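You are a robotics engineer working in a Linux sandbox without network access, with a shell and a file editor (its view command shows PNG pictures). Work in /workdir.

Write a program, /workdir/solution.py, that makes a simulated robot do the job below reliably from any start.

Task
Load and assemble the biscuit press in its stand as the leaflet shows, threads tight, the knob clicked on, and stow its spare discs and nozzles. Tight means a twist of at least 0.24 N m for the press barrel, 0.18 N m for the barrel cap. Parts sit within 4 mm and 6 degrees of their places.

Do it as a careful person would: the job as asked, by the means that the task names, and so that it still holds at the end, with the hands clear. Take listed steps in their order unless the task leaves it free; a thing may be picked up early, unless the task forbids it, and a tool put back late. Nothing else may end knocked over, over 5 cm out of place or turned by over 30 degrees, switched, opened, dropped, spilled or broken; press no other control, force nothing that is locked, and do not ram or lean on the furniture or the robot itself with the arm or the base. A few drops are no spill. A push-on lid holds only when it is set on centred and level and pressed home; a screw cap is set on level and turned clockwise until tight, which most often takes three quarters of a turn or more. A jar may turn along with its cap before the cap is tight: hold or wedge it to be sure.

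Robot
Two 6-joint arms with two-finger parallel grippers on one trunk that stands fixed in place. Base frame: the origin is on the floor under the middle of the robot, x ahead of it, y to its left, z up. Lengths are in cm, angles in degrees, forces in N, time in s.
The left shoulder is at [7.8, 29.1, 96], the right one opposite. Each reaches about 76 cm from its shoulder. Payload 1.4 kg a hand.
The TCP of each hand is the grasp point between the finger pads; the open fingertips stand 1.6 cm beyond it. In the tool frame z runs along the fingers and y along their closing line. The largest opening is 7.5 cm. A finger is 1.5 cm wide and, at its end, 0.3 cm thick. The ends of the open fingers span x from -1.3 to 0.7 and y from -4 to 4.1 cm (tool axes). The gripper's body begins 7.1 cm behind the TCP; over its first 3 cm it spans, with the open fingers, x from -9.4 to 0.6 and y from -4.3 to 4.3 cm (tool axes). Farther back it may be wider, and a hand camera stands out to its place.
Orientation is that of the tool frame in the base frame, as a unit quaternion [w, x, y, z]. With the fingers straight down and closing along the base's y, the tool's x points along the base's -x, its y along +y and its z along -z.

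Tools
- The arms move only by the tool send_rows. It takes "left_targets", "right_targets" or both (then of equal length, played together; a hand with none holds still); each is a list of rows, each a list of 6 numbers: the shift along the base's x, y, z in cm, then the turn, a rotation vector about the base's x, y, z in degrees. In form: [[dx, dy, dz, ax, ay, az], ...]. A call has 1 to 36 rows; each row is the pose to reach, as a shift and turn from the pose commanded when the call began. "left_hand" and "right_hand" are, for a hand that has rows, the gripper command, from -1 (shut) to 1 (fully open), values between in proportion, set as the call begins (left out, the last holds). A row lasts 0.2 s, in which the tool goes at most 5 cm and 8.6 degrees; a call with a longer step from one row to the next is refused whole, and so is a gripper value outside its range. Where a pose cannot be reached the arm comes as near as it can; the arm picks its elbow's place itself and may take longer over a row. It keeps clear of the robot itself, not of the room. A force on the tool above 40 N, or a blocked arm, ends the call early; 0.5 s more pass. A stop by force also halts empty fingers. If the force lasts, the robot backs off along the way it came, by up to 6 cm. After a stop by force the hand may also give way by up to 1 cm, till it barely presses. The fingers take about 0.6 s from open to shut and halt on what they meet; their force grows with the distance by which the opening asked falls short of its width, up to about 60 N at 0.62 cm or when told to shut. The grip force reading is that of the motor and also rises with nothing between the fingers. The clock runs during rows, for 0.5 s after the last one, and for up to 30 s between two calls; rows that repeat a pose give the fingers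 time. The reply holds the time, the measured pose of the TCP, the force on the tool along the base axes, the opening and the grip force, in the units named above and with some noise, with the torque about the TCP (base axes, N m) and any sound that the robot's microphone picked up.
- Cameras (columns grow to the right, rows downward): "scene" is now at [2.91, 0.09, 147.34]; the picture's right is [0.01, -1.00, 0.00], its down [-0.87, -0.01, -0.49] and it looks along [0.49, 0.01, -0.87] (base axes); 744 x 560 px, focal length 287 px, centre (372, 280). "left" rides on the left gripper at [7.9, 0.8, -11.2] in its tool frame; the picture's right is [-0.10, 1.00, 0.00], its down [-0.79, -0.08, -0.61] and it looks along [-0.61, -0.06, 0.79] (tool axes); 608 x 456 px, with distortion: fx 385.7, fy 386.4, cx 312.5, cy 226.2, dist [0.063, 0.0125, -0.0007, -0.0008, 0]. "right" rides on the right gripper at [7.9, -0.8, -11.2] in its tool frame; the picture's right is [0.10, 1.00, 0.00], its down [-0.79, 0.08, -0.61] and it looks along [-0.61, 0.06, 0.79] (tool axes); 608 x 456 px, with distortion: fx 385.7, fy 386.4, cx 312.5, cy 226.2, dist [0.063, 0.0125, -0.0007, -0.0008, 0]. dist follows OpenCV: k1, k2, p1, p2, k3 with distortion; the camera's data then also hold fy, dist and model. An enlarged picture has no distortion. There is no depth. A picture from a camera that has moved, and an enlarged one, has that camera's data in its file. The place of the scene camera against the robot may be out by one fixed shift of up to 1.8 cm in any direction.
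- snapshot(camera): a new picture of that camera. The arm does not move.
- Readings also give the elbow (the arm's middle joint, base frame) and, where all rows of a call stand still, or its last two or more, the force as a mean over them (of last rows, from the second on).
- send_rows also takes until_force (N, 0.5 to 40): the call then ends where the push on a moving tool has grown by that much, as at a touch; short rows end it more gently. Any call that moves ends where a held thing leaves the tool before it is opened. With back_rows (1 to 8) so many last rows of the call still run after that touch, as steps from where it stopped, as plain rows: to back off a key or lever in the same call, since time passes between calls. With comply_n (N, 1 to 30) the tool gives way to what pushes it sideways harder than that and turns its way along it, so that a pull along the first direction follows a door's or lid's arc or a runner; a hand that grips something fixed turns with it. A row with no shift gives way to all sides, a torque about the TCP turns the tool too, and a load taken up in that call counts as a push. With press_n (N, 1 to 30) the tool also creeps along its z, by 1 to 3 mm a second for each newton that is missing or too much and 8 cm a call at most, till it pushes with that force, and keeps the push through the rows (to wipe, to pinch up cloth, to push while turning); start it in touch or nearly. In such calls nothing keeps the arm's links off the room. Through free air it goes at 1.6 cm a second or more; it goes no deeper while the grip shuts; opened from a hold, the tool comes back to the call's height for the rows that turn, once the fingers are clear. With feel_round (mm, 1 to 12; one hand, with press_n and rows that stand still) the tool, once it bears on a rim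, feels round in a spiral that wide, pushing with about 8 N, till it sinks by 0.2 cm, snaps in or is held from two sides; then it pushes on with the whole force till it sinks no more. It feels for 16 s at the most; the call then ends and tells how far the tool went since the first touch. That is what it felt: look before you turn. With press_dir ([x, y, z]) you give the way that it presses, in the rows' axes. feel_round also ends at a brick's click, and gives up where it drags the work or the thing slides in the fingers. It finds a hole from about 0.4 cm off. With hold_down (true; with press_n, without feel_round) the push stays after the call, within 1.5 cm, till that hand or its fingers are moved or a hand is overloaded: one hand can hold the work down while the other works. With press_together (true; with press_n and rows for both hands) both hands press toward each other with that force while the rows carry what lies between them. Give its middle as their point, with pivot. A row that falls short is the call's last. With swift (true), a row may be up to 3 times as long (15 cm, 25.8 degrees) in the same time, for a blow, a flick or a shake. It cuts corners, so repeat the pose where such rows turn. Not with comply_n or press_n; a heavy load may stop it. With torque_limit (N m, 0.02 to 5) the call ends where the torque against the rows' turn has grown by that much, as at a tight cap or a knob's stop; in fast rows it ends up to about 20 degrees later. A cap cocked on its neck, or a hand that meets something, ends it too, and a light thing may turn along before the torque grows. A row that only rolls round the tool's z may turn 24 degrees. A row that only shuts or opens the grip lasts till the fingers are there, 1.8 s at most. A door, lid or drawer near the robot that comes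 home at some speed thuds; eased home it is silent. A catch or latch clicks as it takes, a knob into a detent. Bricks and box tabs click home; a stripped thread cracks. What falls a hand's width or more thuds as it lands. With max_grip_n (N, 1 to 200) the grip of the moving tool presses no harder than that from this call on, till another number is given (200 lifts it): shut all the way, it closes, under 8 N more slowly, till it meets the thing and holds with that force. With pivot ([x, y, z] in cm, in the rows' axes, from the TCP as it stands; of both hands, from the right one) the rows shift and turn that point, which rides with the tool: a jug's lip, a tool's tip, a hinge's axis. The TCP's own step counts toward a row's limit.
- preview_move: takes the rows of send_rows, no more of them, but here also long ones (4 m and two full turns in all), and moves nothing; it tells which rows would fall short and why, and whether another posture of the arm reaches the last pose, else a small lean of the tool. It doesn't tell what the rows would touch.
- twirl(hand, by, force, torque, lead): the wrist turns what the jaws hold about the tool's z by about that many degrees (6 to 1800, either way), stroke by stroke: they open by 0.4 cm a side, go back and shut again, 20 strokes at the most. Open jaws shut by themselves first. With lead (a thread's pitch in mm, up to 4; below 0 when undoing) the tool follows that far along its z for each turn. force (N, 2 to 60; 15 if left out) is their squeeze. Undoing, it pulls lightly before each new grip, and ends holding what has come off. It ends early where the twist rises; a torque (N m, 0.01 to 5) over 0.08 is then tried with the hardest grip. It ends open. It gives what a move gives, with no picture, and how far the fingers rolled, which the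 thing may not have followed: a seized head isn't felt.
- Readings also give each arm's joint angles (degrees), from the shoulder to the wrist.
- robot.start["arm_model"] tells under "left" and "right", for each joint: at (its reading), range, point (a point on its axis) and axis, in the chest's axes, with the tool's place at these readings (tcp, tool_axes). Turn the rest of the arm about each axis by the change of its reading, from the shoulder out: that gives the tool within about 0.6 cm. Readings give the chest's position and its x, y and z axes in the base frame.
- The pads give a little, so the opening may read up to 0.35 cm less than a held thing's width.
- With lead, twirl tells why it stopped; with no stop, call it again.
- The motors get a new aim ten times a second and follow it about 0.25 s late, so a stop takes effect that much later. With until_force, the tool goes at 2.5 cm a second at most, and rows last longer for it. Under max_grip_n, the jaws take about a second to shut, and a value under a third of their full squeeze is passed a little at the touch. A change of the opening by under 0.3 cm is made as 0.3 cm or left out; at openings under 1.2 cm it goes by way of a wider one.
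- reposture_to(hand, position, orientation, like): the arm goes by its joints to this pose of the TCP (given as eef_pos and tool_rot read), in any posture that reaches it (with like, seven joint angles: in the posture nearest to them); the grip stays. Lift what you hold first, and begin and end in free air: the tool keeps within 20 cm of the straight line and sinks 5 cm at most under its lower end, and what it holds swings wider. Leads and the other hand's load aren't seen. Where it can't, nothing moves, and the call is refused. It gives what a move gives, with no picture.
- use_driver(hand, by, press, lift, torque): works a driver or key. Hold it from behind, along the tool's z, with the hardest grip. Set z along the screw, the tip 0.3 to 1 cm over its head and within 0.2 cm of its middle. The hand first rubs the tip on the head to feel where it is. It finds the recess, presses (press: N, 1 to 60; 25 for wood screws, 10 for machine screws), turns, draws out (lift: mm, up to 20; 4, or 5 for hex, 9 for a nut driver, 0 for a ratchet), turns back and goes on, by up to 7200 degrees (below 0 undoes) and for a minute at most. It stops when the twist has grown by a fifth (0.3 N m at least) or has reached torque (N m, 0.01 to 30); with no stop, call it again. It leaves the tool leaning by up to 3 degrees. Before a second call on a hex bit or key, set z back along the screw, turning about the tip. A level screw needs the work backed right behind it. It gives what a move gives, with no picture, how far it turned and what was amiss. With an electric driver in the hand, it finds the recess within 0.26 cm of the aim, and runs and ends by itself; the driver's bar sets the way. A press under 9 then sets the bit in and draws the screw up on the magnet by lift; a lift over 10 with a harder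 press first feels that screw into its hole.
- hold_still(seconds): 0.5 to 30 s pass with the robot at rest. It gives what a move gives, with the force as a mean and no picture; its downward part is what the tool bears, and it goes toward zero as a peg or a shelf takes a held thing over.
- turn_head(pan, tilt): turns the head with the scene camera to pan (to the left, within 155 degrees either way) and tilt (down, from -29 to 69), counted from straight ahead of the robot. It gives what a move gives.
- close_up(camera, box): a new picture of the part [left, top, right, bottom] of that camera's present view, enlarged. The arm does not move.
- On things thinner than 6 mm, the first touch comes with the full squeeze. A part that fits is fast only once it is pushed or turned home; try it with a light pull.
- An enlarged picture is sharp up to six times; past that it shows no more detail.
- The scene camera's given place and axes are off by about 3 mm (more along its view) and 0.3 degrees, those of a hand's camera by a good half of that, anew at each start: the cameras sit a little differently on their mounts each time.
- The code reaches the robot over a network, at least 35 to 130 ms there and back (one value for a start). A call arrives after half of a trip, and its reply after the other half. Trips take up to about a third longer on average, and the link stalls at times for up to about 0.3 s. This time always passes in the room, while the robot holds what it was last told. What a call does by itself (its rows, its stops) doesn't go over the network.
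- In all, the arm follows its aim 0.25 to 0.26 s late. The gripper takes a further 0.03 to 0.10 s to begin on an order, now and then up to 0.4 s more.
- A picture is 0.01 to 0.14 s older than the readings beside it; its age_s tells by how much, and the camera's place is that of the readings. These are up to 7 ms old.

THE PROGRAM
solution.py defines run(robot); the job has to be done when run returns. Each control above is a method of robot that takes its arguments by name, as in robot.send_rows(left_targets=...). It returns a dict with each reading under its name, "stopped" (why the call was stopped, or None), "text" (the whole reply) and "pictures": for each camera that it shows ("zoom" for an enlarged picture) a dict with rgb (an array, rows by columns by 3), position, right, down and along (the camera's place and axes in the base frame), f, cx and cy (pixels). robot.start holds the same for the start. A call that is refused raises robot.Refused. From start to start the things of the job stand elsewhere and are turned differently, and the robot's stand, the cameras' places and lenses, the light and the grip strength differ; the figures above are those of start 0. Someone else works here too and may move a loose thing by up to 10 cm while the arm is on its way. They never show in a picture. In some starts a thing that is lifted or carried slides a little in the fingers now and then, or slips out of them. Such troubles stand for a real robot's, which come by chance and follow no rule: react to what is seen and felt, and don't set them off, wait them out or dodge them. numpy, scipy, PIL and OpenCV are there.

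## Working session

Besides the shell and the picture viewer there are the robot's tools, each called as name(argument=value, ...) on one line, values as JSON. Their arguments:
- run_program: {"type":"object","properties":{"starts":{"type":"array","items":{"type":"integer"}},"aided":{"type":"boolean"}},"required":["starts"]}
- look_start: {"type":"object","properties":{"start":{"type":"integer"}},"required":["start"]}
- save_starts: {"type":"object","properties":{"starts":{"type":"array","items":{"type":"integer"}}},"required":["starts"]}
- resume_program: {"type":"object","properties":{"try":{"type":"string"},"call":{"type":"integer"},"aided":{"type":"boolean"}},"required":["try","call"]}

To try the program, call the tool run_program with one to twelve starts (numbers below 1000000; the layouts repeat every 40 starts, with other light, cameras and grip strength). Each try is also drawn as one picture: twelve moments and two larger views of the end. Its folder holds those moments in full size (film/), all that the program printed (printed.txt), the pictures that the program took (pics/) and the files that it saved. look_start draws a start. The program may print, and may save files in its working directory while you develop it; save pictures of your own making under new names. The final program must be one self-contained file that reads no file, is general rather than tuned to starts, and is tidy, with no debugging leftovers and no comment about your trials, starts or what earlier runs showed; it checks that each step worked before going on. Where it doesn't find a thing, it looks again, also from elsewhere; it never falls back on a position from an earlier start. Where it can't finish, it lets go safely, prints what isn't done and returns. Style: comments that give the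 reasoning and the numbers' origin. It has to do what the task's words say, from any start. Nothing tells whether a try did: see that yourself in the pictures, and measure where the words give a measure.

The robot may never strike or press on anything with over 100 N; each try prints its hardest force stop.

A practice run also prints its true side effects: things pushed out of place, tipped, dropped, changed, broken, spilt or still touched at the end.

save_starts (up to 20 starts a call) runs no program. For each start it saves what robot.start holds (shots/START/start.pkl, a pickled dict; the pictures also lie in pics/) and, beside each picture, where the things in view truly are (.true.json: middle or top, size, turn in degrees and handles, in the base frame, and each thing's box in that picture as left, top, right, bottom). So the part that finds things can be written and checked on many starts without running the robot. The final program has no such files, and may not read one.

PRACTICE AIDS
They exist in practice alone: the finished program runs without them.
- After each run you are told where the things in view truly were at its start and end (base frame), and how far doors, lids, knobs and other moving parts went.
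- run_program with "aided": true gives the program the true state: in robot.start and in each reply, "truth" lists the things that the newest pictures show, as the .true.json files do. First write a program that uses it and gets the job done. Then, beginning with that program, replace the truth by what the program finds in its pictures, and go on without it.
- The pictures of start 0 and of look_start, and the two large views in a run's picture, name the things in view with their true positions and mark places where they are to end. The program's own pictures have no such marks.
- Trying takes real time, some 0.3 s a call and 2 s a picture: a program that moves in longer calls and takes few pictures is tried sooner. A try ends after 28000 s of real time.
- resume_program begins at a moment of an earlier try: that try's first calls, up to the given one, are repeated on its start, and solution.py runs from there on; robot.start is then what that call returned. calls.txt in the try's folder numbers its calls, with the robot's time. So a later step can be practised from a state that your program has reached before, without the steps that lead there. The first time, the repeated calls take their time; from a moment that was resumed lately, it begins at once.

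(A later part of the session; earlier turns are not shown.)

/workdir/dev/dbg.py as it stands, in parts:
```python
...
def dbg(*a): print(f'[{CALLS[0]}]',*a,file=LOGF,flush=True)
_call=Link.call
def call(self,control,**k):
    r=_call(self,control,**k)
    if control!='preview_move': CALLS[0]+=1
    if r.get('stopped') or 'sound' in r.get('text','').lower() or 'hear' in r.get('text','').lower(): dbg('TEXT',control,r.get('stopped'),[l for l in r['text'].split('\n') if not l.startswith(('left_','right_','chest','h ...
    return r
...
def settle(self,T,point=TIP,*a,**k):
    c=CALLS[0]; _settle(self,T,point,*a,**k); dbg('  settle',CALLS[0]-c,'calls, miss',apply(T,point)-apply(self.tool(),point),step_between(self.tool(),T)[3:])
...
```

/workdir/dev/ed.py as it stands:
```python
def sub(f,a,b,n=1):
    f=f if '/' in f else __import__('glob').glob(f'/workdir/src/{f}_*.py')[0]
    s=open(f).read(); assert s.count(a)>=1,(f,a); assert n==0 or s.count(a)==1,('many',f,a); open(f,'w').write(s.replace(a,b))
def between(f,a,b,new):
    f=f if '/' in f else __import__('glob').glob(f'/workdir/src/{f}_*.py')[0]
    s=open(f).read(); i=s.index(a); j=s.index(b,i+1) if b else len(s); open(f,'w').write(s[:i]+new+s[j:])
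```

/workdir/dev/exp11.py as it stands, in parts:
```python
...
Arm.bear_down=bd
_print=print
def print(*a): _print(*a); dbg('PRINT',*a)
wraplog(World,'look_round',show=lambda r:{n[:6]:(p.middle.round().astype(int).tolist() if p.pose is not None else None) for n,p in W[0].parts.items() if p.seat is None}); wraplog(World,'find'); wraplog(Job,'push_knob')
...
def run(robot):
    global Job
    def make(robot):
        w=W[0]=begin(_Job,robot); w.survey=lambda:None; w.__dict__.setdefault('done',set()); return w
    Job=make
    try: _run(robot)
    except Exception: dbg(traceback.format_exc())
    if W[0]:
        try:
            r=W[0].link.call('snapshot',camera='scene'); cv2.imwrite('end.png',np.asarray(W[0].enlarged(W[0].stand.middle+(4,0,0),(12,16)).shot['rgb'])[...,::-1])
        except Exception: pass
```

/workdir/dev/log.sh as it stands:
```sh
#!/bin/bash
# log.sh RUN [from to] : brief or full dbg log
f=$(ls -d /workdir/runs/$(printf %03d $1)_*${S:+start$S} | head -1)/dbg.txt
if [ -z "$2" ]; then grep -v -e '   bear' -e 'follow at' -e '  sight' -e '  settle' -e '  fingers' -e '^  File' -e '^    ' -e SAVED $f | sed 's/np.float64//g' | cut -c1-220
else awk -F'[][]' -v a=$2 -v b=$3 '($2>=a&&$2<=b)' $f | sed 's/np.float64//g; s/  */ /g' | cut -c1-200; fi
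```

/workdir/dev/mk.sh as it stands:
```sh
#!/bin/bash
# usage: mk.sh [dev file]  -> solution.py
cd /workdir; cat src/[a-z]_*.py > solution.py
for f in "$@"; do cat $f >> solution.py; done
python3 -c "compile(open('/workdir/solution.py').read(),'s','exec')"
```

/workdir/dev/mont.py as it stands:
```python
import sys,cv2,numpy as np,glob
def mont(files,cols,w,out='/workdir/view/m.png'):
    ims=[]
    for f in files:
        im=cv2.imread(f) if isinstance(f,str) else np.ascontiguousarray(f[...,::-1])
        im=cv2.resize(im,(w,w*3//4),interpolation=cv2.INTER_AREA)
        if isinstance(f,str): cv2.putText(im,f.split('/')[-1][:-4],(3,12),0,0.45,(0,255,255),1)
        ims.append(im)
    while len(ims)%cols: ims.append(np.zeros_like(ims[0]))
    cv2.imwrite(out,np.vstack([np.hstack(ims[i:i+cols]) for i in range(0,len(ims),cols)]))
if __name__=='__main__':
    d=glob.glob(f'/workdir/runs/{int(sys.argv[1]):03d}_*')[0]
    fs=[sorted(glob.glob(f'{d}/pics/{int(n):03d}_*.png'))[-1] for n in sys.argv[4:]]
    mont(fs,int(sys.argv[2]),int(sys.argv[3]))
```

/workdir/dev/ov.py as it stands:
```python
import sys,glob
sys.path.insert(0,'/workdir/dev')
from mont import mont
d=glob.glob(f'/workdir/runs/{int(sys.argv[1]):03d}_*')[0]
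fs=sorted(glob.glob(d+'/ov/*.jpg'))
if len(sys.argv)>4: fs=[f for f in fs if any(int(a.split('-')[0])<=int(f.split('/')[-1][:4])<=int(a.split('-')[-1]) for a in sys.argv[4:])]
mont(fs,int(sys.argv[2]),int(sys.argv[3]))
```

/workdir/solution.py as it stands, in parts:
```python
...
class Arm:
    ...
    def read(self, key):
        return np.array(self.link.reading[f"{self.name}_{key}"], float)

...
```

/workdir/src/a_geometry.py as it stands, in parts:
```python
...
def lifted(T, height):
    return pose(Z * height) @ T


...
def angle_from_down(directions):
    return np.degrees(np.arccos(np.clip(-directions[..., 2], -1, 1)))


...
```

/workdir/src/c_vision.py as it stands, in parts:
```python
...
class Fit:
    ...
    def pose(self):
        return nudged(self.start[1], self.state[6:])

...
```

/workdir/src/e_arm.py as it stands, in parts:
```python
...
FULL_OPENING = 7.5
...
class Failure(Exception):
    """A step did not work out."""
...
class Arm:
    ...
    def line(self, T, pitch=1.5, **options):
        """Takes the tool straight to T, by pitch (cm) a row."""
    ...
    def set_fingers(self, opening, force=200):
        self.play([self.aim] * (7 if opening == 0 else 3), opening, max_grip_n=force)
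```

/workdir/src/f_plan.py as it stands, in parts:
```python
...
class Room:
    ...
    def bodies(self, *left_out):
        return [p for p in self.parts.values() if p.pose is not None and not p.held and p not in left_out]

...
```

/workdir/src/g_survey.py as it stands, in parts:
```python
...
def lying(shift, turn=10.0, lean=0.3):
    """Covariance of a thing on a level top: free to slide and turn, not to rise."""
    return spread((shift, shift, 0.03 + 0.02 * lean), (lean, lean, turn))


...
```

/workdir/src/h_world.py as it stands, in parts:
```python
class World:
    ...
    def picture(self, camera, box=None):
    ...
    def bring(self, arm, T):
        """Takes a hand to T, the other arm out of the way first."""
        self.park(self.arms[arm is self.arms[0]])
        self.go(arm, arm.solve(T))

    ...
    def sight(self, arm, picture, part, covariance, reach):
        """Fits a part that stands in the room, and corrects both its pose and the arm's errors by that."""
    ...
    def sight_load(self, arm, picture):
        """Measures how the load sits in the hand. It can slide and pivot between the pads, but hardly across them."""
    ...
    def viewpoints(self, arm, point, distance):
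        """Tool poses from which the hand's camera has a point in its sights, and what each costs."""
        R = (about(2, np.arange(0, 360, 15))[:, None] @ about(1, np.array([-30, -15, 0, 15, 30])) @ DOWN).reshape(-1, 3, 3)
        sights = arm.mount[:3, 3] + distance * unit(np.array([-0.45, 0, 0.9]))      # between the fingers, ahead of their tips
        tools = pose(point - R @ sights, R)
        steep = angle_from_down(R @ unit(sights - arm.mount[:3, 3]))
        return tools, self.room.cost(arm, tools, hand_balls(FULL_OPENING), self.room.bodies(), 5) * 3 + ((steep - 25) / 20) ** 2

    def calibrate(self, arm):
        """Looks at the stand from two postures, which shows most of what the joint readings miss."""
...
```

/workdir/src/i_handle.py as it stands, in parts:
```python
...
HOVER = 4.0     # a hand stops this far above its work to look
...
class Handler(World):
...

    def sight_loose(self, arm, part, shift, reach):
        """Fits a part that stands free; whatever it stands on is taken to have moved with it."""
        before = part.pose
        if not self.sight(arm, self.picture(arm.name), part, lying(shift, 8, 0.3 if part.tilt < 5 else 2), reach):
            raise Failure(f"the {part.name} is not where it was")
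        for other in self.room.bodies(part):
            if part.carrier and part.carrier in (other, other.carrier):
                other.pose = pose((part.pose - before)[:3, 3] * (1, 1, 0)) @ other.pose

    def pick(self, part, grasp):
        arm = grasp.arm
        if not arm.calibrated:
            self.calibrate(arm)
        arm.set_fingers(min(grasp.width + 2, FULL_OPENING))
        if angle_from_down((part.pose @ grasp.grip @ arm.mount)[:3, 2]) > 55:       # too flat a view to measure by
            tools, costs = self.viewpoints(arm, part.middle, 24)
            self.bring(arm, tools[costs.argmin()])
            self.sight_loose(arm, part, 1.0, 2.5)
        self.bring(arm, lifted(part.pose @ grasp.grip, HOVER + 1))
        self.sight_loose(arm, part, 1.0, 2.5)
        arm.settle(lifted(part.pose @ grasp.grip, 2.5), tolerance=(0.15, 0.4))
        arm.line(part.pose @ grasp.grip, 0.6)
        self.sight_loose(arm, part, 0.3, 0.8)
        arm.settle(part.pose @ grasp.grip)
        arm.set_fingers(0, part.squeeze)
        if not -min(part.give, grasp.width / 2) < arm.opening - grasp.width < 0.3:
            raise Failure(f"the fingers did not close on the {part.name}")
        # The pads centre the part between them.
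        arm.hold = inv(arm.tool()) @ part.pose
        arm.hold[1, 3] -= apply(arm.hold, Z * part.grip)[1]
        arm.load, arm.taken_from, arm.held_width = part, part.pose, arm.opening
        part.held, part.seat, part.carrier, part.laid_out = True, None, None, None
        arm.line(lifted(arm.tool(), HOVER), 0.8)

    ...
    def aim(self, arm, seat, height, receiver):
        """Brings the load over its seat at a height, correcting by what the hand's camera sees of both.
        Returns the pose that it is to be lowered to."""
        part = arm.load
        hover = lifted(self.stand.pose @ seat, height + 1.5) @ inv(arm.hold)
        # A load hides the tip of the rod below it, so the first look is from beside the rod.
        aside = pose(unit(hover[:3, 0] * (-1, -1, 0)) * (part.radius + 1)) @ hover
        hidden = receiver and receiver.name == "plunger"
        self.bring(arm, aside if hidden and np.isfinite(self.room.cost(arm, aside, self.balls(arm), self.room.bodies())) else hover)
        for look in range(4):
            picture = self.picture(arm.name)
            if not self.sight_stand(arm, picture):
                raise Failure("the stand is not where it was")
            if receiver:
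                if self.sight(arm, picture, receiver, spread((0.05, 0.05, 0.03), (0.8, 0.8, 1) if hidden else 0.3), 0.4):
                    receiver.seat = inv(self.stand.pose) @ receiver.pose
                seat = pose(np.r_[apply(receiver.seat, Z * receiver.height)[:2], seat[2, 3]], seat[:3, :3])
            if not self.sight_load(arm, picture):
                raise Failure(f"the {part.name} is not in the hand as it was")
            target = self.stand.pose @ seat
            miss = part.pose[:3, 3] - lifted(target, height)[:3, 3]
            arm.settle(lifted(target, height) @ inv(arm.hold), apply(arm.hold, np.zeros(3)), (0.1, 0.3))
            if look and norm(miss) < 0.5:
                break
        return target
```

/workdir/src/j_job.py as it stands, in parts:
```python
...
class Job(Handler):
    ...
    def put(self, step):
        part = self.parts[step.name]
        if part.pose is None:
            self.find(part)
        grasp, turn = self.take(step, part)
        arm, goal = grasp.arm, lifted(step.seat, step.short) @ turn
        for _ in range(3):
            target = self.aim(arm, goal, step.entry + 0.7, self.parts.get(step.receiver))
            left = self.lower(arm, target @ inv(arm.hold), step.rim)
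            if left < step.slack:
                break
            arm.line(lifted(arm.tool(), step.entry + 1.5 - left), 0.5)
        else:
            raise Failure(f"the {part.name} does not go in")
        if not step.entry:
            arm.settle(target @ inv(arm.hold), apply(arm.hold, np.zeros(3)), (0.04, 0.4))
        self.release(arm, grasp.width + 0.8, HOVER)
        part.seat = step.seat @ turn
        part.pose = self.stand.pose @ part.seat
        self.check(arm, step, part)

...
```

run_program(starts=[0,1], aided=true)

```text
start 0: the program crashed; ended at 8 s after 8 calls; force stops 0; side effects: none; picture: runs/029_start0/film.png
truly, at the start (base frame, cm): press stand middle [49.5, 3.1, 74.9], turned -89.0 degrees; six-sided end ring middle [63.5, 34.5, 73.8], turned 115.0 degrees; pattern disc middle [42.5, -19.5, 75.4], turned -94.0 degrees; pattern disc middle [44.1, -26.9, 76.4], turned -94.0 degrees; pattern disc middle [39.7, -26.7, 76.4], turned -94.0 degrees; chilled dough roll middle [37.5, 1.5, 75.9], turned 76.0 degrees; plunger middle [35.2, 13.1, 77.6], turned -116.0 degrees; piping nozzle middle [48.6, -11.4, 74.9], turned 84.0 degrees; piping nozzle middle [49.8, -29.3, 74.9], turned -101.0 degrees; press barrel middle [53.4, 31.5, 75.3], turned -79.0 degrees; barrel cap middle [38.2, 26.7, 73.7], turned -15.0 degrees; plunger knob middle [46.7, 20.9, 74.4], turned 9.0 degrees; saucer middle [37.5, 1.5, 73.6], turned 76.0 degrees; drying block middle [42.2, -23.3, 74.4], turned -94.0 degrees; pineapple biscuit middle [37.4, 48.6, 74.5], turned -70.0 degrees; pineapple biscuit middle [43.2, 48.6, 74.5], turned 170.0 degrees
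truly, at the end (base frame, cm): press stand middle [49.5, 3.1, 74.9], turned -89.0 degrees; six-sided end ring middle [63.5, 34.5, 73.8], turned 115.0 degrees; pattern disc middle [42.5, -19.5, 75.4], turned -94.0 degrees; pattern disc middle [44.1, -26.9, 76.4], turned -94.0 degrees; pattern disc middle [39.7, -26.7, 76.4], turned -94.0 degrees; chilled dough roll middle [37.5, 1.5, 75.9], turned 76.0 degrees; plunger middle [35.2, 13.1, 77.6], turned -116.0 degrees; piping nozzle middle [48.6, -11.4, 74.9], turned 84.0 degrees; piping nozzle middle [49.8, -29.3, 74.9], turned -101.0 degrees; press barrel middle [53.4, 31.5, 75.3], turned -79.0 degrees; barrel cap middle [38.2, 26.7, 73.7], turned -15.0 degrees; plunger knob middle [46.7, 20.9, 74.4], turned 9.0 degrees; pineapple biscuit middle [37.4, 48.6, 74.5], turned -70.0 degrees; pineapple biscuit middle [37.4, 54.5, 74.5], turned -110.0 degrees; pineapple biscuit middle [37.4, 60.4, 74.5], turned -150.0 degrees; pineapple biscuit middle [43.2, 48.6, 74.5], turned 170.0 degrees
Traceback (most recent call last):
  File "solution.py", line 1824, in run
    try: _run(robot)
         ~~~~^^^^^^^
  File "solution.py", line 1706, in run
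    job, to_do = Job(robot), list(STEPS)
                 ~~~^^^^^^^
  File "solution.py", line 1822, in make
    w=W[0]=begin(_Job,robot); w.survey=lambda:None; w.__dict__.setdefault('done',set()); return w
           ~~~~~^^^^^^^^^^^^
  File "solution.py", line 1792, in begin
    w=cls(robot); w.survey(); dbg({n:(p.middle.round(1).tolist() if p.pose is not None else None) for n,p in w.parts.items()}); save(w,'survey'); return w
                              ~~~^^^^^^^^^^^^^^^^^^^^^^^^^^^^^^^^^^^^^^^^^^^^^^^^^^^^^^^^^^^^^^^^^^^^^^^^^^^^^^^^^^^^^^^^^^^^^
  File "solution.py", line 1726, in dbg
    def dbg(*a): print(f'[{CALLS[0]}]',*a,file=LOGF,flush=True)
                 ~~~~~^^^^^^^^^^^^^^^^^^^^^^^^^^^^^^^^^^^^^^^^^
TypeError: print() got an unexpected keyword argument 'file'

During handling of the above exception, another exception occurred:

Traceback (most recent call last):
  File "solution.py", line 1825, in run
    except Exception: dbg(traceback.format_exc())
                      ~~~^^^^^^^^^^^^^^^^^^^^^^^^
  File "solution.py", line 1726, in dbg
    def dbg(*a): print(f'[{CALLS[0]}]',*a,file=LOGF,flush=True)
                 ~~~~~^^^^^^^^^^^^^^^^^^^^^^^^^^^^^^^^^^^^^^^^^
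TypeError: print() got an unexpected keyword argument 'file'

start 1: the program crashed; ended at 8 s after 8 calls; force stops 0; side effects: none; picture: runs/029_start1/film.png
truly, at the start (base frame, cm): press stand middle [49.5, -2.2, 74.9], turned -102.0 degrees; six-sided end ring middle [32.3, 18.6, 73.8], turned -115.0 degrees; pattern disc middle [39.7, -21.3, 75.4], turned -76.0 degrees; pattern disc middle [43.5, -27.8, 76.4], turned -76.0 degrees; pattern disc middle [39.2, -28.9, 76.4], turned -76.0 degrees; chilled dough roll middle [32.7, 5.4, 75.9], turned 81.0 degrees; plunger middle [48.5, 17.3, 77.6], turned 163.0 degrees; piping nozzle middle [33.2, -9.8, 74.9], turned 10.0 degrees; piping nozzle middle [39.3, -8.5, 74.9], turned 8.0 degrees; press barrel middle [55.5, 27.6, 75.3], turned 158.0 degrees; barrel cap middle [41.2, 34.7, 73.7], turned 164.0 degrees; plunger knob middle [33.1, 28.0, 74.4], turned 79.0 degrees; saucer middle [32.7, 5.4, 73.6], turned 81.0 degrees; drying block middle [40.6, -25.0, 74.4], turned -76.0 degrees; leaflet middle [67.9, -1.0, 86.3], turned -90.0 degrees; pineapple biscuit middle [32.3, 48.6, 74.5], turned -70.0 degrees
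truly, at the end (base frame, cm): press stand middle [49.5, -2.2, 74.9], turned -102.0 degrees; six-sided end ring middle [32.3, 18.6, 73.8], turned -115.0 degrees; pattern disc middle [39.7, -21.3, 75.4], turned -76.0 degrees; pattern disc middle [43.5, -27.8, 76.4], turned -76.0 degrees; pattern disc middle [39.2, -28.9, 76.4], turned -76.0 degrees; chilled dough roll middle [32.7, 5.4, 75.9], turned 81.0 degrees; plunger middle [48.5, 17.3, 77.6], turned 163.0 degrees; piping nozzle middle [33.2, -9.8, 74.9], turned 10.0 degrees; piping nozzle middle [39.3, -8.5, 74.9], turned 8.0 degrees; press barrel middle [55.5, 27.6, 75.3], turned 158.0 degrees; barrel cap middle [41.2, 34.7, 73.7], turned 164.0 degrees; plunger knob middle [33.1, 28.0, 74.4], turned 79.0 degrees; pineapple biscuit middle [32.3, 48.6, 74.5], turned -70.0 degrees; pineapple biscuit middle [32.3, 54.5, 74.5], turned -110.0 degrees; pineapple biscuit middle [38.2, 48.6, 74.5], turned 170.0 degrees; pineapple biscuit middle [32.3, 60.4, 74.5], turned -150.0 degrees
Traceback (most recent call last):
  File "solution.py", line 1824, in run
    try: _run(robot)
         ~~~~^^^^^^^
  File "solution.py", line 1706, in run
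    job, to_do = Job(robot), list(STEPS)
                 ~~~^^^^^^^
  File "solution.py", line 1822, in make
    w=W[0]=begin(_Job,robot); w.survey=lambda:None; w.__dict__.setdefault('done',set()); return w
           ~~~~~^^^^^^^^^^^^
  File "solution.py", line 1792, in begin
    w=cls(robot); w.survey(); dbg({n:(p.middle.round(1).tolist() if p.pose is not None else None) for n,p in w.parts.items()}); save(w,'survey'); return w
                              ~~~^^^^^^^^^^^^^^^^^^^^^^^^^^^^^^^^^^^^^^^^^^^^^^^^^^^^^^^^^^^^^^^^^^^^^^^^^^^^^^^^^^^^^^^^^^^^^
  File "solution.py", line 1726, in dbg
    def dbg(*a): print(f'[{CALLS[0]}]',*a,file=LOGF,flush=True)
                 ~~~~~^^^^^^^^^^^^^^^^^^^^^^^^^^^^^^^^^^^^^^^^^
TypeError: print() got an unexpected keyword argument 'file'

During handling of the above exception, another exception occurred:

Traceback (most recent call last):
  File "solution.py", line 1825, in run
    except Exception: dbg(traceback.format_exc())
                      ~~~^^^^^^^^^^^^^^^^^^^^^^^^
  File "solution.py", line 1726, in dbg
    def dbg(*a): print(f'[{CALLS[0]}]',*a,file=LOGF,flush=True)
                 ~~~~~^^^^^^^^^^^^^^^^^^^^^^^^^^^^^^^^^^^^^^^^^
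TypeError: print() got an unexpected keyword argument 'file'
```

```bash
cd /workdir && python3 - <<'E'
exec(open('/workdir/dev/ed.py').read())
sub('/workdir/dev/dbg.py',"def dbg(*a): print(","_print=print\ndef dbg(*a): _print(")
sub('/workdir/dev/exp11.py',"_print=print\n","")
E
dev/mk.sh dev/dbg.py dev/exp11.py; python3 -m pyflakes solution.py 2>/dev/null | head
```

```text
(no output)
```

run_program(starts=[1], aided=true)

```text
start 1: the program ran to its end; ended at 319 s after 178 calls; force stops 0; side effects: none; picture: runs/030_start1/film.png
truly, at the start (base frame, cm): press stand middle [49.5, -2.2, 74.9], turned -102.0 degrees; six-sided end ring middle [32.3, 18.6, 73.8], turned -115.0 degrees; pattern disc middle [39.7, -21.3, 75.4], turned -76.0 degrees; pattern disc middle [43.5, -27.8, 76.4], turned -76.0 degrees; pattern disc middle [39.2, -28.9, 76.4], turned -76.0 degrees; chilled dough roll middle [32.7, 5.4, 75.9], turned 81.0 degrees; plunger middle [48.5, 17.3, 77.6], turned 163.0 degrees; piping nozzle middle [33.2, -9.8, 74.9], turned 10.0 degrees; piping nozzle middle [39.3, -8.5, 74.9], turned 8.0 degrees; press barrel middle [55.5, 27.6, 75.3], turned 158.0 degrees; barrel cap middle [41.2, 34.7, 73.7], turned 164.0 degrees; plunger knob middle [33.1, 28.0, 74.4], turned 79.0 degrees; saucer middle [32.7, 5.4, 73.6], turned 81.0 degrees; drying block middle [40.6, -25.0, 74.4], turned -76.0 degrees; leaflet middle [67.9, -1.0, 86.3], turned -90.0 degrees; pineapple biscuit middle [32.3, 48.6, 74.5], turned -70.0 degrees
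truly, at the end (base frame, cm): press stand middle [49.5, -2.2, 74.9], turned -102.0 degrees; six-sided end ring middle [50.6, 3.5, 76.0], turned -162.0 degrees; pattern disc middle [50.5, 3.5, 75.8], turned -103.0 degrees; pattern disc middle [43.5, -27.8, 76.4], turned -76.0 degrees; pattern disc middle [39.2, -28.9, 76.4], turned -76.0 degrees; chilled dough roll middle [32.7, 5.4, 75.9], turned 81.0 degrees; plunger middle [48.5, 17.3, 77.6], turned 163.0 degrees; piping nozzle middle [33.2, -9.8, 74.9], turned 10.0 degrees; piping nozzle middle [39.3, -8.5, 74.9], turned 8.0 degrees; press barrel middle [55.5, 27.6, 75.3], turned 158.0 degrees; barrel cap middle [41.2, 34.7, 73.7], turned 164.0 degrees; plunger knob middle [33.1, 28.0, 74.4], turned 79.0 degrees; pineapple biscuit middle [32.3, 48.6, 74.5], turned -70.0 degrees; pineapple biscuit middle [32.3, 54.5, 74.5], turned -110.0 degrees; pineapple biscuit middle [38.2, 48.6, 74.5], turned 170.0 degrees; pineapple biscuit middle [32.3, 60.4, 74.5], turned -150.0 degrees
barrel: the barrel is not where it was
barrel: the barrel is not where it was
barrel: the barrel is not where it was
barrel: the barrel is not where it was
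barrel: the barrel is not where it was
Stopped because the barrel could not be put in place. Not done: barrel, dough, plunger, cap, knob, blue disc, yellow disc, first nozzle, second nozzle.
```

```bash
cd /workdir; dev/log.sh 30
```

```text
[8] {'stand': [50.3, -1.5, 75.7], 'drying block': [41.5, -24.4, 75.2], 'saucer': [33.4, 6.1, 74.3], 'ring': [32.9, 19.3, 74.6], 'cap': [41.9, 35.4, 74.6], 'barrel': [55.8, 28.2, 76.5], 'dough': [33.4, 6.1, 76.7], 'plunge
[22] take ('left', (0.8), 'tilt', (8.0)) 0.6s
[39] lower 0.10934426819828502 0.1s
[42] DONE ring t=84 d ring[50.6, 3.4, 76.0]y-162t0
[66] take ('right', (1.7), 'tilt', (23.0)) 0.8s
[76] lower 0.25151868187118964 0.0s
[86] DONE red disc t=161 n disc[50.5, 3.5, 75.8]y-103t0 n disc[43.5, -27.8, 76.4]y-76t93 n disc[39.2, -28.9, 76.4]y-76t93
[97] PRINT barrel: the barrel is not where it was
[106] look_round {'stand': [50, -1, 76], 'drying': [42, -24, 75], 'saucer': [33, 6, 74], 'cap': [42, 35, 75], 'barrel': [56, 28, 76], 'dough': [33, 6, 77], 'plunge': [49, 18, 78], 'knob': [34, 29, 75], 'blue d': [40, -28
[116] PRINT barrel: the barrel is not where it was
[125] look_round {'stand': [50, -1, 76], 'drying': [42, -24, 75], 'saucer': [33, 6, 74], 'cap': [42, 35, 75], 'barrel': [56, 28, 76], 'dough': [33, 6, 77], 'plunge': [49, 18, 78], 'knob': [34, 29, 75], 'blue d': [40, -28
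[133] PRINT barrel: the barrel is not where it was
[142] look_round {'stand': [50, -1, 76], 'drying': [42, -24, 75], 'saucer': [33, 6, 74], 'cap': [42, 35, 75], 'barrel': [56, 28, 76], 'dough': [33, 6, 77], 'plunge': [49, 18, 78], 'knob': [34, 29, 75], 'blue d': [40, -28
[151] PRINT barrel: the barrel is not where it was
[161] look_round {'stand': [50, -1, 76], 'drying': [42, -24, 75], 'saucer': [33, 6, 74], 'cap': [42, 35, 75], 'barrel': [56, 28, 76], 'dough': [34, 6, 77], 'plunge': [49, 18, 78], 'knob': [34, 29, 75], 'blue d': [40, -28
[171] PRINT barrel: the barrel is not where it was
[171] PRINT Stopped because the barrel could not be put in place. Not done: barrel, dough, plunger, cap, knob, blue disc, yellow disc, first nozzle, second nozzle.
```

```bash
cd /workdir && dev/log.sh 30 8 97 | grep -v 'follow at'; python3 dev/ov.py 30 4 400 86-116
```

```text
[8] {'stand': [50.3, -1.5, 75.7], 'drying block': [41.5, -24.4, 75.2], 'saucer': [33.4, 6.1, 74.3], 'ring': [32.9, 19.3, 74.6], 'cap': [41.9, 35.4, 74.6], 'barrel': [55.8, 28.2, 76.5], 'dough': [33.4,
[8] SAVED survey
[10] sight_fingers ? None sc 0.84 seen 26 cam [-0.11 -0.01 0.08 0.01 0.09 0.03] body [ 0. 0. -0. -0. -0. -0.]
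[10] sight stand True sc 0.76 seen 226 cam [ 0.44 0.23 0.66 -0.38 -0.71 2.08] body [ 0. -0. -0. -0. 0. -0.]
[12] sight_fingers ? None sc 0.80 seen 26 cam [-0. 0.01 -0. 0.04 0.02 0.01] body [-0. 0. -0. -0. -0. 0.]
[12] sight stand True sc 0.78 seen 205 cam [-0.01 0.09 -0. -0.08 -0.21 0.23] body [-0. -0. -0. 0. 0. -0.01]
[13] fingers 7.5 -> 7.49 0.2
[15] sight ring True sc 0.54 seen 83 cam [ 0.01 0.08 0.14 -0.05 -0.17 -0. ] body [-0.34 -0.3 -0. 0.07 0.09 -0.27]
[16] settle 1 calls, miss [-0.01 -0.08 0.06] [-0.06 -0.33 -0.38]
[18] sight ring True sc 0.53 seen 76 cam [-0.03 0.09 0.1 -0.04 0.07 -0. ] body [-0.09 -0.02 -0.01 0.06 -0.06 -0.03]
[20] settle 2 calls, miss [ 0.04 -0.03 -0.12] [ 0.53 -0.85 -0.16]
[21] fingers 0 -> 5.54 20.5
[22] take ('left', (0.8), 'tilt', (8.0)) 0.6s
[24] sight stand True sc 0.57 seen 99 cam [ 0.45 0.09 -0.26 0.16 1.23 0.23] body [-0.05 -0.02 0. -0. -0. -0.17]
[24] sight_load ring True sc 0.41 seen 73 cam [ 0. 0. -0. -0. -0. -0.] body [-0.02 -0.03 0.02 0.59 0.08 -0.03]
[29] settle 5 calls, miss [-0.02 -0.05 0.19] [-0.04 0.07 0.02]
[30] sight stand True sc 0.62 seen 84 cam [ 0.1 -0.01 -0.05 0.07 0.58 -0.03] body [ 0.03 -0.01 -0. -0. -0. 0.02]
[30] sight_load ring True sc 0.41 seen 68 cam [ 0. -0. 0. 0. 0. 0.] body [-0.01 -0. -0.01 0.1 -0.27 -0.22]
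[32] settle 2 calls, miss [ 0.01 -0. 0.15] [-0.06 0.1 0.22]
[39] lower 0.10934426819828502 0.1s
[40] fingers 6.3999999999999995 -> 6.44 0.0
[42] sight stand True sc 0.64 seen 114 cam [ 0.08 -0.03 0.01 0.17 0.06 0. ] body [-0.06 -0.01 -0. -0. -0. 0.02]
[42] sight ring True sc 0.34 seen 69 cam [ 0. 0. 0. 0. -0. -0.] body [-0.09 -0.07 -0.11 -0.63 1.99 -0.25]
[42] DONE ring t=84 d ring[50.6, 3.4, 76.0]y-162t0
[42] SAVED ring
[45] sight_fingers ? None sc 0.86 seen 26 cam [-0.26 0.05 0.35 0.16 0.1 -0.15] body [ 0. -0. -0. -0. -0. 0.]
[45] sight stand True sc 0.74 seen 203 cam [-0.37 1.81 0.58 2.05 -3.45 -1.68] body [ 0. -0. 0. 0. 0. 0.]
[47] sight_fingers ? None sc 0.87 seen 26 cam [-0. -0.01 -0.01 -0.01 0.03 -0.03] body [-0. 0. 0. -0. -0. 0.]
[47] sight stand True sc 0.74 seen 185 cam [ 0.29 -0.19 -0.18 -0.03 0.56 -0.35] body [-0. 0. 0. -0. -0. 0.01]
[48] fingers 6.4 -> 6.41 0.1
[50] sight red disc True sc 0.47 seen 21 cam [-0.02 0. 0.06 -0.03 0.01 -0. ] body [ 0.25 -0.07 -0. 0.02 -0. 0.2 ]
[52] sight red disc True sc 0.56 seen 21 cam [-0.12 -0.05 -0.01 0.26 -0.3 0.01] body [ 0.19 0.14 -0. -0.17 0.16 0.61]
[55] settle 3 calls, miss [-0.05 0.02 -0.12] [ 0.02 -0.08 -0.16]
[57] sight red disc True sc 0.58 seen 21 cam [-0.11 -0.06 0.14 -0.13 -0.12 0.01] body [-0.08 0.12 -0.01 0.08 0.08 -0.36]
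[64] settle 7 calls, miss [ 0.01 -0.05 0.03] [-0.25 -0.02 0.12]
[65] fingers 0 -> 4.25 21.2
[66] take ('right', (1.7), 'tilt', (23.0)) 0.8s
[68] sight stand True sc 0.56 seen 55 cam [-0.09 -0.12 -0.08 0.08 -0.51 0.09] body [ 0.01 0.02 -0. -0. 0. -0.12]
[68] sight ring True sc 0.62 seen 52 cam [ 0.04 0.04 0. -0.08 0.07 -0.13] body [-0.01 -0. 0.03 0.31 -0.36 0.1 ]
[68] sight_load red disc True sc 0.67 seen 18 cam [-0. -0. 0. -0. -0. 0.] body [-0.01 -0.02 -0.05 0.44 0.51 -0.46]
[69] settle 1 calls, miss [ 0.07 -0.03 0.06] [-0.05 -0.03 -0.06]
[70] sight stand True sc 0.57 seen 76 cam [-0.04 -0.05 -0.06 0.23 -0.23 0.02] body [ 0. 0.02 -0. -0. 0. 0. ]
[70] sight ring True sc 0.64 seen 27 cam [ 0.02 0. 0. -0.01 0.01 -0.03] body [-0.01 0. -0. 0.05 -0.05 0.04]
[70] sight_load red disc True sc 0.64 seen 18 cam [ 0. 0. -0. -0. 0. -0.] body [-0.13 -0.1 0.1 -0.63 0.43 0.17]
[71] settle 1 calls, miss [-0.05 0.01 -0.14] [ 0.21 0.26 -0.14]
[76] lower 0.25151868187118964 0.0s
[83] settle 7 calls, miss [-0.08 -0.03 -0.28] [-0.11 0.02 0.12]
[84] fingers 5.2 -> 5.26 0.0
[86] sight stand True sc 0.58 seen 77 cam [-0.04 -0.01 -0.09 -0.26 0.02 -0.04] body [0.04 0.05 0. 0. 0. 0.05]
[86] sight red disc True sc 0.27 seen 6 cam [ 0.01 -0.01 0. -0. -0. -0. ] body [-0.11 0.14 -0.01 0.01 -0.35 -0.02]
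[86] DONE red disc t=161 n disc[50.5, 3.5, 75.8]y-103t0 n disc[43.5, -27.8, 76.4]y-76t93 n disc[39.2, -28.9, 76.4]y-76t93
[86] SAVED red disc
[87] fingers 6.4 -> 6.44 0.1
[90] sight barrel True sc 0.57 seen 76 cam [-0.05 0.07 0.75 -0.22 -0.24 -0. ] body [-0.37 0.05 -0.17 -1.45 -3.2 -2.02]
[92] sight barrel True sc 0.28 seen 67 cam [-0.02 -0.03 -0.07 0.01 0.04 0. ] body [0.34 0.27 0.01 0.12 0.36 0.01]
[95] settle 3 calls, miss [-0.04 -0.01 -0.04] [-0.48 0.65 0. ]
[97] sight barrel False sc 0.13 seen 34 cam [ 0.05 0.01 0.03 -0.03 0.01 -0.01] body [-0.06 -0.03 -0.01 -0.18 -0.41 0.55]
[97] PRINT barrel: the barrel is not where it was
```

View /workdir/view/m.png

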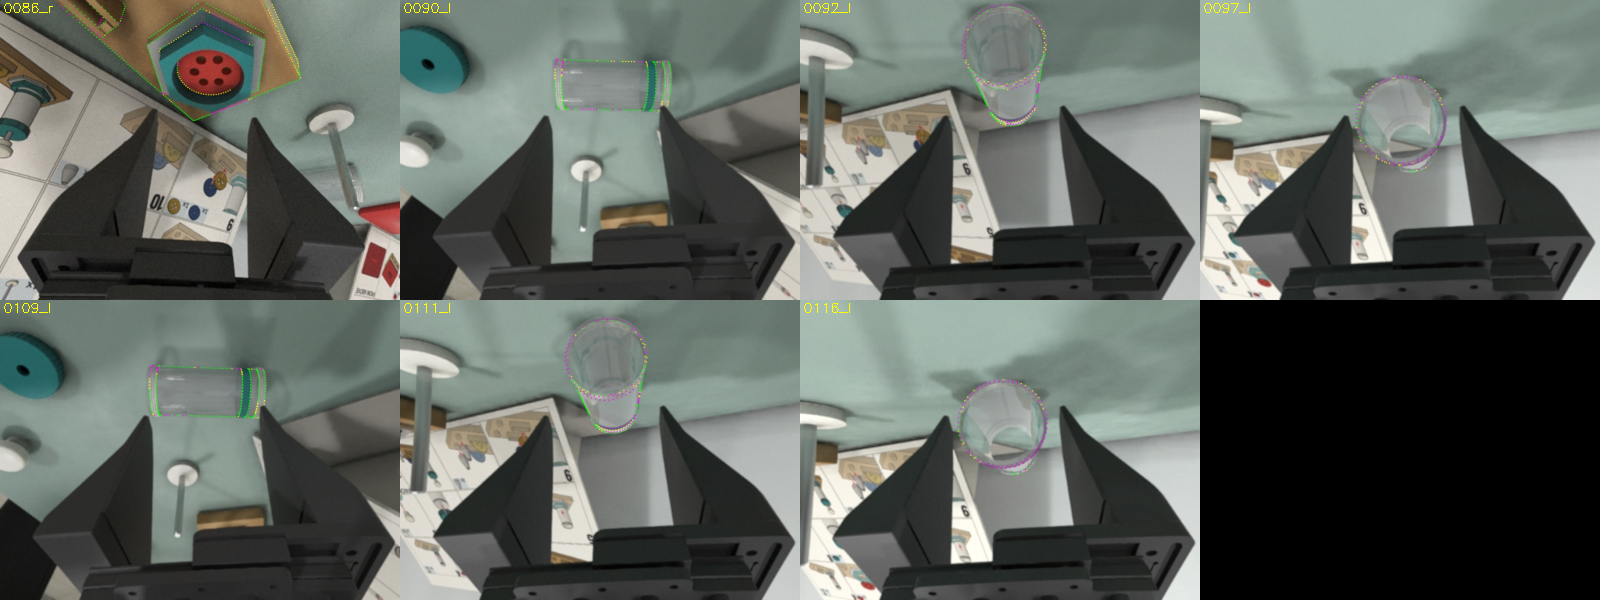

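```bash
cd /workdir && python3 - <<'E'
exec(open('/workdir/dev/ed.py').read())
between('i','    def sight_loose','        arm.settle(part.pose @ grasp.grip)','''    def sight_loose(self, arm, part, shift, reach):
        """Fits a part that stands free; whatever it stands on is taken to have moved with it."""
        before = part.pose
        found = self.sight(arm, self.picture(arm.name), part, lying(shift, 8, 0.3 if part.tilt < 5 else 2), reach)
        for other in self.room.bodies(part):
            if part.carrier and part.carrier in (other, other.carrier):
                other.pose = pose((part.pose - before)[:3, 3] * (1, 1, 0)) @ other.pose
        return found

    def pick(self, part, grasp):
        arm = grasp.arm
        if not arm.calibrated:
            self.calibrate(arm)
        arm.set_fingers(min(grasp.width + 2, FULL_OPENING))

        def hover_and_look(shift, reach):
            self.bring(arm, lifted(part.pose @ grasp.grip, HOVER + 1))
            return self.sight_loose(arm, part, shift, reach)

        too_flat = angle_from_down((part.pose @ grasp.grip @ arm.mount)[:3, 2]) > 55       # no view to measure by
        if too_flat or not hover_and_look(1.0, 2.5):
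            tools, costs = self.viewpoints(arm, part.middle, 24)
            self.bring(arm, tools[costs.argmin()])
            if not self.sight_loose(arm, part, 1.0, 2.5):
                raise Failure(f"the {part.name} is not where it was")
            hover_and_look(0.3, 0.8)
        arm.settle(lifted(part.pose @ grasp.grip, 2.5), tolerance=(0.15, 0.4))
        arm.line(part.pose @ grasp.grip, 0.6)
        self.sight_loose(arm, part, 0.3, 0.8)
''')
sub('i','''            if not self.sight_load(arm, picture):
                raise Failure(f"the {part.name} is not in the hand as it was")
''','''            self.sight_load(arm, picture)
''')
sub('j','''        arm, goal = grasp.arm, lifted(step.seat, step.short) @ turn
''','''        arm, goal = grasp.arm, lifted(step.seat, step.short) @ turn
        if not step.entry:      # it is dropped in, with the lower corners of the fingertips just above the rim
            goal = lifted(goal, 0.69 * abs(grasp.grip[2, 0]))
''')
sub('/workdir/dev/dbg.py',"    r=_call(self,control,**k)\n","    t0=time.time(); r=_call(self,control,**k); TIMES[control]=TIMES.get(control,np.zeros(2))+(1,time.time()-t0)\n")
sub('/workdir/dev/dbg.py',"FITS=[]\n","FITS=[]; TIMES={}; T0=time.time()\n")
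sub('/workdir/dev/exp11.py',"    if W[0]:\n","    dbg('TIMES',{k:v.round().tolist() for k,v in TIMES.items()},'cpu',round(time.process_time()),'wall',round(time.time()-T0))\n    if W[0]:\n")
E
dev/mk.sh dev/dbg.py dev/exp11.py; echo '030_*/state_86.pkl' > dev/resume.txt
```

```text
(no output)
```

resume_program(try="030_start1", call=86, aided=true)

```text
start 1: the program ran to its end; ended at 927 s after 446 calls; force stops 0; side effects: none; picture: runs/031_start1/film.png
truly, at the start (base frame, cm): press stand middle [49.5, -2.2, 74.9], turned -102.0 degrees; six-sided end ring middle [32.3, 18.6, 73.8], turned -115.0 degrees; pattern disc middle [39.7, -21.3, 75.4], turned -76.0 degrees; pattern disc middle [43.5, -27.8, 76.4], turned -76.0 degrees; pattern disc middle [39.2, -28.9, 76.4], turned -76.0 degrees; chilled dough roll middle [32.7, 5.4, 75.9], turned 81.0 degrees; plunger middle [48.5, 17.3, 77.6], turned 163.0 degrees; piping nozzle middle [33.2, -9.8, 74.9], turned 10.0 degrees; piping nozzle middle [39.3, -8.5, 74.9], turned 8.0 degrees; press barrel middle [55.5, 27.6, 75.3], turned 158.0 degrees; barrel cap middle [41.2, 34.7, 73.7], turned 164.0 degrees; plunger knob middle [33.1, 28.0, 74.4], turned 79.0 degrees; saucer middle [32.7, 5.4, 73.6], turned 81.0 degrees; drying block middle [40.6, -25.0, 74.4], turned -76.0 degrees; leaflet middle [67.9, -1.0, 86.3], turned -90.0 degrees; pineapple biscuit middle [32.3, 48.6, 74.5], turned -70.0 degrees
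truly, at the end (base frame, cm): press stand middle [49.5, -2.2, 74.9], turned -103.0 degrees; six-sided end ring middle [50.9, 3.4, 76.0], turned -163.0 degrees; pattern disc middle [50.8, 3.4, 75.8], turned -104.0 degrees; pattern disc middle [43.5, -27.8, 76.4], turned -76.0 degrees; pattern disc middle [39.2, -28.9, 76.4], turned -76.0 degrees; chilled dough roll middle [50.9, 3.2, 78.5], turned -174.0 degrees; plunger middle [48.5, 17.3, 77.6], turned 163.0 degrees; piping nozzle middle [33.2, -9.8, 74.9], turned 10.0 degrees; piping nozzle middle [39.3, -8.5, 74.9], turned 8.0 degrees; press barrel middle [50.9, 3.4, 81.0], turned 50.0 degrees; barrel cap middle [41.2, 34.7, 73.7], turned 164.0 degrees; plunger knob middle [33.1, 28.0, 74.4], turned 79.0 degrees; pineapple biscuit middle [32.3, 48.6, 74.5], turned -70.0 degrees; pineapple biscuit middle [32.3, 54.5, 74.5], turned -110.0 degrees; pineapple biscuit middle [38.2, 48.6, 74.5], turned 170.0 degrees; pineapple biscuit middle [32.3, 60.4, 74.5], turned -150.0 degrees
dough: the fingers did not close on the dough
dough: the left arm was stopped: stopped in row 7 (left hand): the held thing left the tool; the commanded pose is now the measured one
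dough: the dough is nowhere to be seen
dough: the dough is nowhere to be seen
dough: the dough is nowhere to be seen
Stopped because the dough could not be put in place. Not done: dough, plunger, cap, knob, blue disc, yellow disc, first nozzle, second nozzle.
```

```bash
cd /workdir; dev/log.sh 31
```

```text
[110] lower 0.30564302719919567 0.0s
[123] take ('left', (0.6), 'tilt', (15.0)) 2.9s
[134] lower 0.04392105202911978 0.0s
[137] turning_range ('left', (22.500000000276668), 120.0) 0.0s
[161] stroke (120.0, (-0.0050000000000000044)) 0.1s
[184] stroke (120.0, (0.020000000000000004)) 0.1s
[206] stroke (120.0, (0.0)) 0.1s
[224] stroke (120.0, (0.009999999999999995)) 0.1s
[248] stroke (120.0, (-0.05)) 0.1s
[268] stroke (120.0, (-0.009999999999999995)) 0.1s
[285] stroke (120.0, (-0.020000000000000004)) 0.1s
[308] stroke (120.0, (-0.05)) 0.1s
[326] stroke (120.0, (-0.03)) 0.1s
[343] stroke (27.5, (0.51)) 0.0s
[347] DONE barrel t=623 barrel[50.8, 3.4, 81.0]y48t0 el cap[41.2, 34.7, 73.7]y164t0
[364] PRINT dough: the fingers did not close on the dough
[374] look_round {'stand': [50, -1, 76], 'drying': [42, -24, 75], 'saucer': [35, 8, 74], 'cap': [42, 35, 75], 'dough': [35, 8, 77], 'plunge': [49, 18, 78], 'knob': [34, 29, 75], 'blue d': [40, -28, 77], 'yellow': [44, -2
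[389] take ('left', (1.9), 'tilt', (23.0)) 0.5s
[406] TEXT send_rows stopped in row 7 (left hand): the held thing left the tool; the commanded pose is now the measured one ["left joints allow a turn about the tool's z of: [110.0, -120.0]", 'stopped in row 7 (left hand
[406] PRINT dough: the left arm was stopped: stopped in row 7 (left hand): the held thing left the tool; the commanded pose is now the measured one
[413] look_round {'stand': [50, -1, 76], 'drying': [42, -24, 75], 'saucer': [35, 7, 74], 'cap': [42, 35, 75], 'dough': None, 'plunge': [49, 18, 78], 'knob': [34, 29, 75], 'blue d': [40, -28, 77], 'yellow': [44, -27, 77],
[417] look_round {'stand': [50, -1, 76], 'drying': [42, -24, 75], 'saucer': [35, 7, 74], 'cap': [42, 35, 75], 'dough': None, 'plunge': [49, 18, 78], 'knob': [34, 29, 75], 'blue d': [40, -28, 77], 'yellow': [44, -27, 77],
[446] PRINT dough: the dough is nowhere to be seen
[454] look_round {'stand': [50, -1, 76], 'drying': [42, -24, 75], 'saucer': [35, 7, 74], 'cap': [42, 35, 75], 'dough': None, 'plunge': [49, 18, 78], 'knob': [34, 29, 75], 'blue d': [40, -28, 77], 'yellow': [44, -27, 77],
[458] look_round {'stand': [50, -1, 76], 'drying': [42, -24, 75], 'saucer': [35, 7, 74], 'cap': [42, 35, 75], 'dough': None, 'plunge': [49, 18, 78], 'knob': [34, 29, 75], 'blue d': [40, -28, 77], 'yellow': [44, -27, 77],
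[487] PRINT dough: the dough is nowhere to be seen
[494] look_round {'stand': [50, -1, 76], 'drying': [42, -24, 75], 'saucer': [35, 7, 74], 'cap': [42, 35, 75], 'dough': None, 'plunge': [49, 18, 78], 'knob': [34, 29, 75], 'blue d': [40, -28, 77], 'yellow': [44, -27, 77],
[498] look_round {'stand': [50, -1, 76], 'drying': [42, -24, 75], 'saucer': [35, 7, 74], 'cap': [42, 35, 75], 'dough': None, 'plunge': [49, 18, 78], 'knob': [34, 29, 75], 'blue d': [40, -28, 77], 'yellow': [44, -27, 77],
[527] PRINT dough: the dough is nowhere to be seen
[527] PRINT Stopped because the dough could not be put in place. Not done: dough, plunger, cap, knob, blue disc, yellow disc, first nozzle, second nozzle.
[530] TIMES {'send_rows': [344.0, 603.0], 'snapshot': [72.0, 51.0], 'close_up': [28.0, 17.0]} cpu 46 wall 827
```

```bash
cd /workdir && dev/log.sh 31 348 406; python3 dev/ov.py 31 4 400 348-406
```

```text
[348] fingers 5.5 -> 5.58 0.2
[350] sight dough True sc 0.69 seen 25 cam [ 0.13 -0.07 0.63 0.16 0.33 0.02] body [-0.05 -0.41 -0.03 -0.07 -0.32 -0.29]
[352] sight dough True sc 0.66 seen 26 cam [ 0.03 0.04 0.45 0.68 -0.41 -0.02] body [-0.24 -0.29 -0.02 -0.49 0.38 -2.68]
[354] settle 2 calls, miss [-0.07 0.11 -0.1 ] [ 0.29 0.1 -0.21]
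[356] sight dough True sc 0.55 seen 26 cam [-0.01 -0.03 0.05 0.26 -0.31 -0.01] body [-0.1 -0.06 0. -0.26 0.32 -2.31]
[363] settle 7 calls, miss [0.02 0.06 0.1 ] [ 0.19 -0.13 0. ]
[364] fingers 0 -> 0.0 33.5
[364] PRINT dough: the fingers did not close on the dough
[366] fingers 1.5 -> 1.51 0.1
[374] look_round {'stand': [50, -1, 76], 'drying': [42, -24, 75], 'saucer': [35, 8, 74], 'cap': [42, 35, 75], 'dough': [35, 8, 77], 'plunge': [49, 18, 78], 'knob': [34, 29, 75], 'blue d': [40, -28, 77
[375] fingers 5.5 -> 5.51 0.1
[377] sight dough True sc 0.68 seen 25 cam [ 0.09 -0.01 0.39 -0.04 0.34 0.01] body [ 0.23 -0.16 -0.02 0.06 -0.36 -0.69]
[379] sight dough True sc 0.69 seen 26 cam [ 0.08 0.05 0.34 0.47 -0.36 -0.02] body [-0.36 -0.32 -0.01 -0.34 0.29 -1.74]
[381] settle 2 calls, miss [-0.02 0. 0.23] [ 0.31 -0.32 -0.09]
[383] sight dough True sc 0.48 seen 26 cam [-0.01 0. 0.15 0.4 -0.45 -0.02] body [-0.22 -0.22 -0. -0.4 0.46 -2.48]
[387] settle 4 calls, miss [-0.03 -0.03 0.02] [ 0.32 -0.11 -0.05]
[388] fingers 0 -> 2.7 6.7
[389] take ('left', (1.9), 'tilt', (23.0)) 0.5s
[391] sight stand True sc 0.77 seen 87 cam [-0.15 0.12 -0.01 -0.23 -0.12 -0.02] body [ 0.04 -0.03 -0. 0. 0. -0.05]
[391] sight barrel True sc 0.42 seen 32 cam [ 0.19 -0.09 -0.15 -0.16 0.04 -0.13] body [-0.03 0.03 0.01 -0.13 -0.26 0. ]
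[391] sight_load dough True sc 0.25 seen 20 cam [ 0. 0. 0. 0. -0. 0.] body [-0.29 -0.21 -0.47 -0.77 2.3 1.37]
[394] settle 3 calls, miss [0.09 0.03 0.25] [-0.05 -0.25 0.2 ]
[395] sight stand True sc 0.76 seen 103 cam [-0.07 0.1 0.02 -0.08 -0.05 -0.09] body [ 0.06 -0.05 -0. 0. 0. 0.07]
[395] sight barrel True sc 0.39 seen 33 cam [ 0.08 -0.09 -0.09 -0.13 -0.01 -0.08] body [-0.02 0.05 0.01 -0.1 -0.18 0. ]
[395] sight_load dough True sc 0.31 seen 21 cam [-0. -0. 0. -0. -0. -0.] body [-0.11 0.15 -0.22 2.11 0.21 -1.29]
[397] settle 2 calls, miss [0.01 0.07 0.09] [ 0.08 0.05 -0.07]
[398] sight stand True sc 0.77 seen 85 cam [-0.08 0.03 -0.02 0.03 0.01 -0.05] body [ 0.13 -0.04 0. 0. 0. -0.05]
[398] sight barrel True sc 0.42 seen 31 cam [ 0.06 -0.06 -0.06 -0.07 0.02 -0.05] body [-0.02 0.04 0.01 -0.08 -0.22 0. ]
[398] sight_load dough True sc 0.27 seen 21 cam [-0. 0. 0. -0. -0. -0.] body [ 0.09 -0.04 -0.11 0.82 0.51 -0.33]
[399] settle 1 calls, miss [0.01 0.01 0.28] [-1.09 -0.41 0.11]
[400] follow at [51.22 4.32 86.79] miss [ 0.29 -0.05 0.13 -0.32 -0.63 0.12] F [ 3.1 -1.5 0. ]
[401] follow at [51.46 4.32 86.44] miss [ 0.09 -0.06 0.13 -0.16 -0.23 -0.01] F [ 0.6 -0.5 -0.4]
[402] follow at [51.49 4.26 86.19] miss [ 0.07 -0.01 -0.02 -0.02 -0.18 0.03] F [ 0.7 0.3 -0.7]
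[403] follow at [51.82 4.03 86.06] miss [-0.19 0.18 -0.37 0.32 0.51 0.06] F [ 1. -0.9 0.3]
[404] follow at [52.12 3.86 85.67] miss [-0.42 0.31 -0.09 0.67 1.12 0.06] F [ 3.5 -1.7 0.3]
[405] follow at [51.89 3.99 85.43] miss [-0.24 0.2 -0.25 0.42 0.68 0.06] F [-1.9 -0.1 -1.6]
[406] TEXT send_rows stopped in row 7 (left hand): the held thing left the tool; the commanded pose is now the measured one ["left joints allow a turn about the tool's z of: [110.0, -120.0]", 'stopped
[406] PRINT dough: the left arm was stopped: stopped in row 7 (left hand): the held thing left the tool; the commanded pose is now the measured one
```

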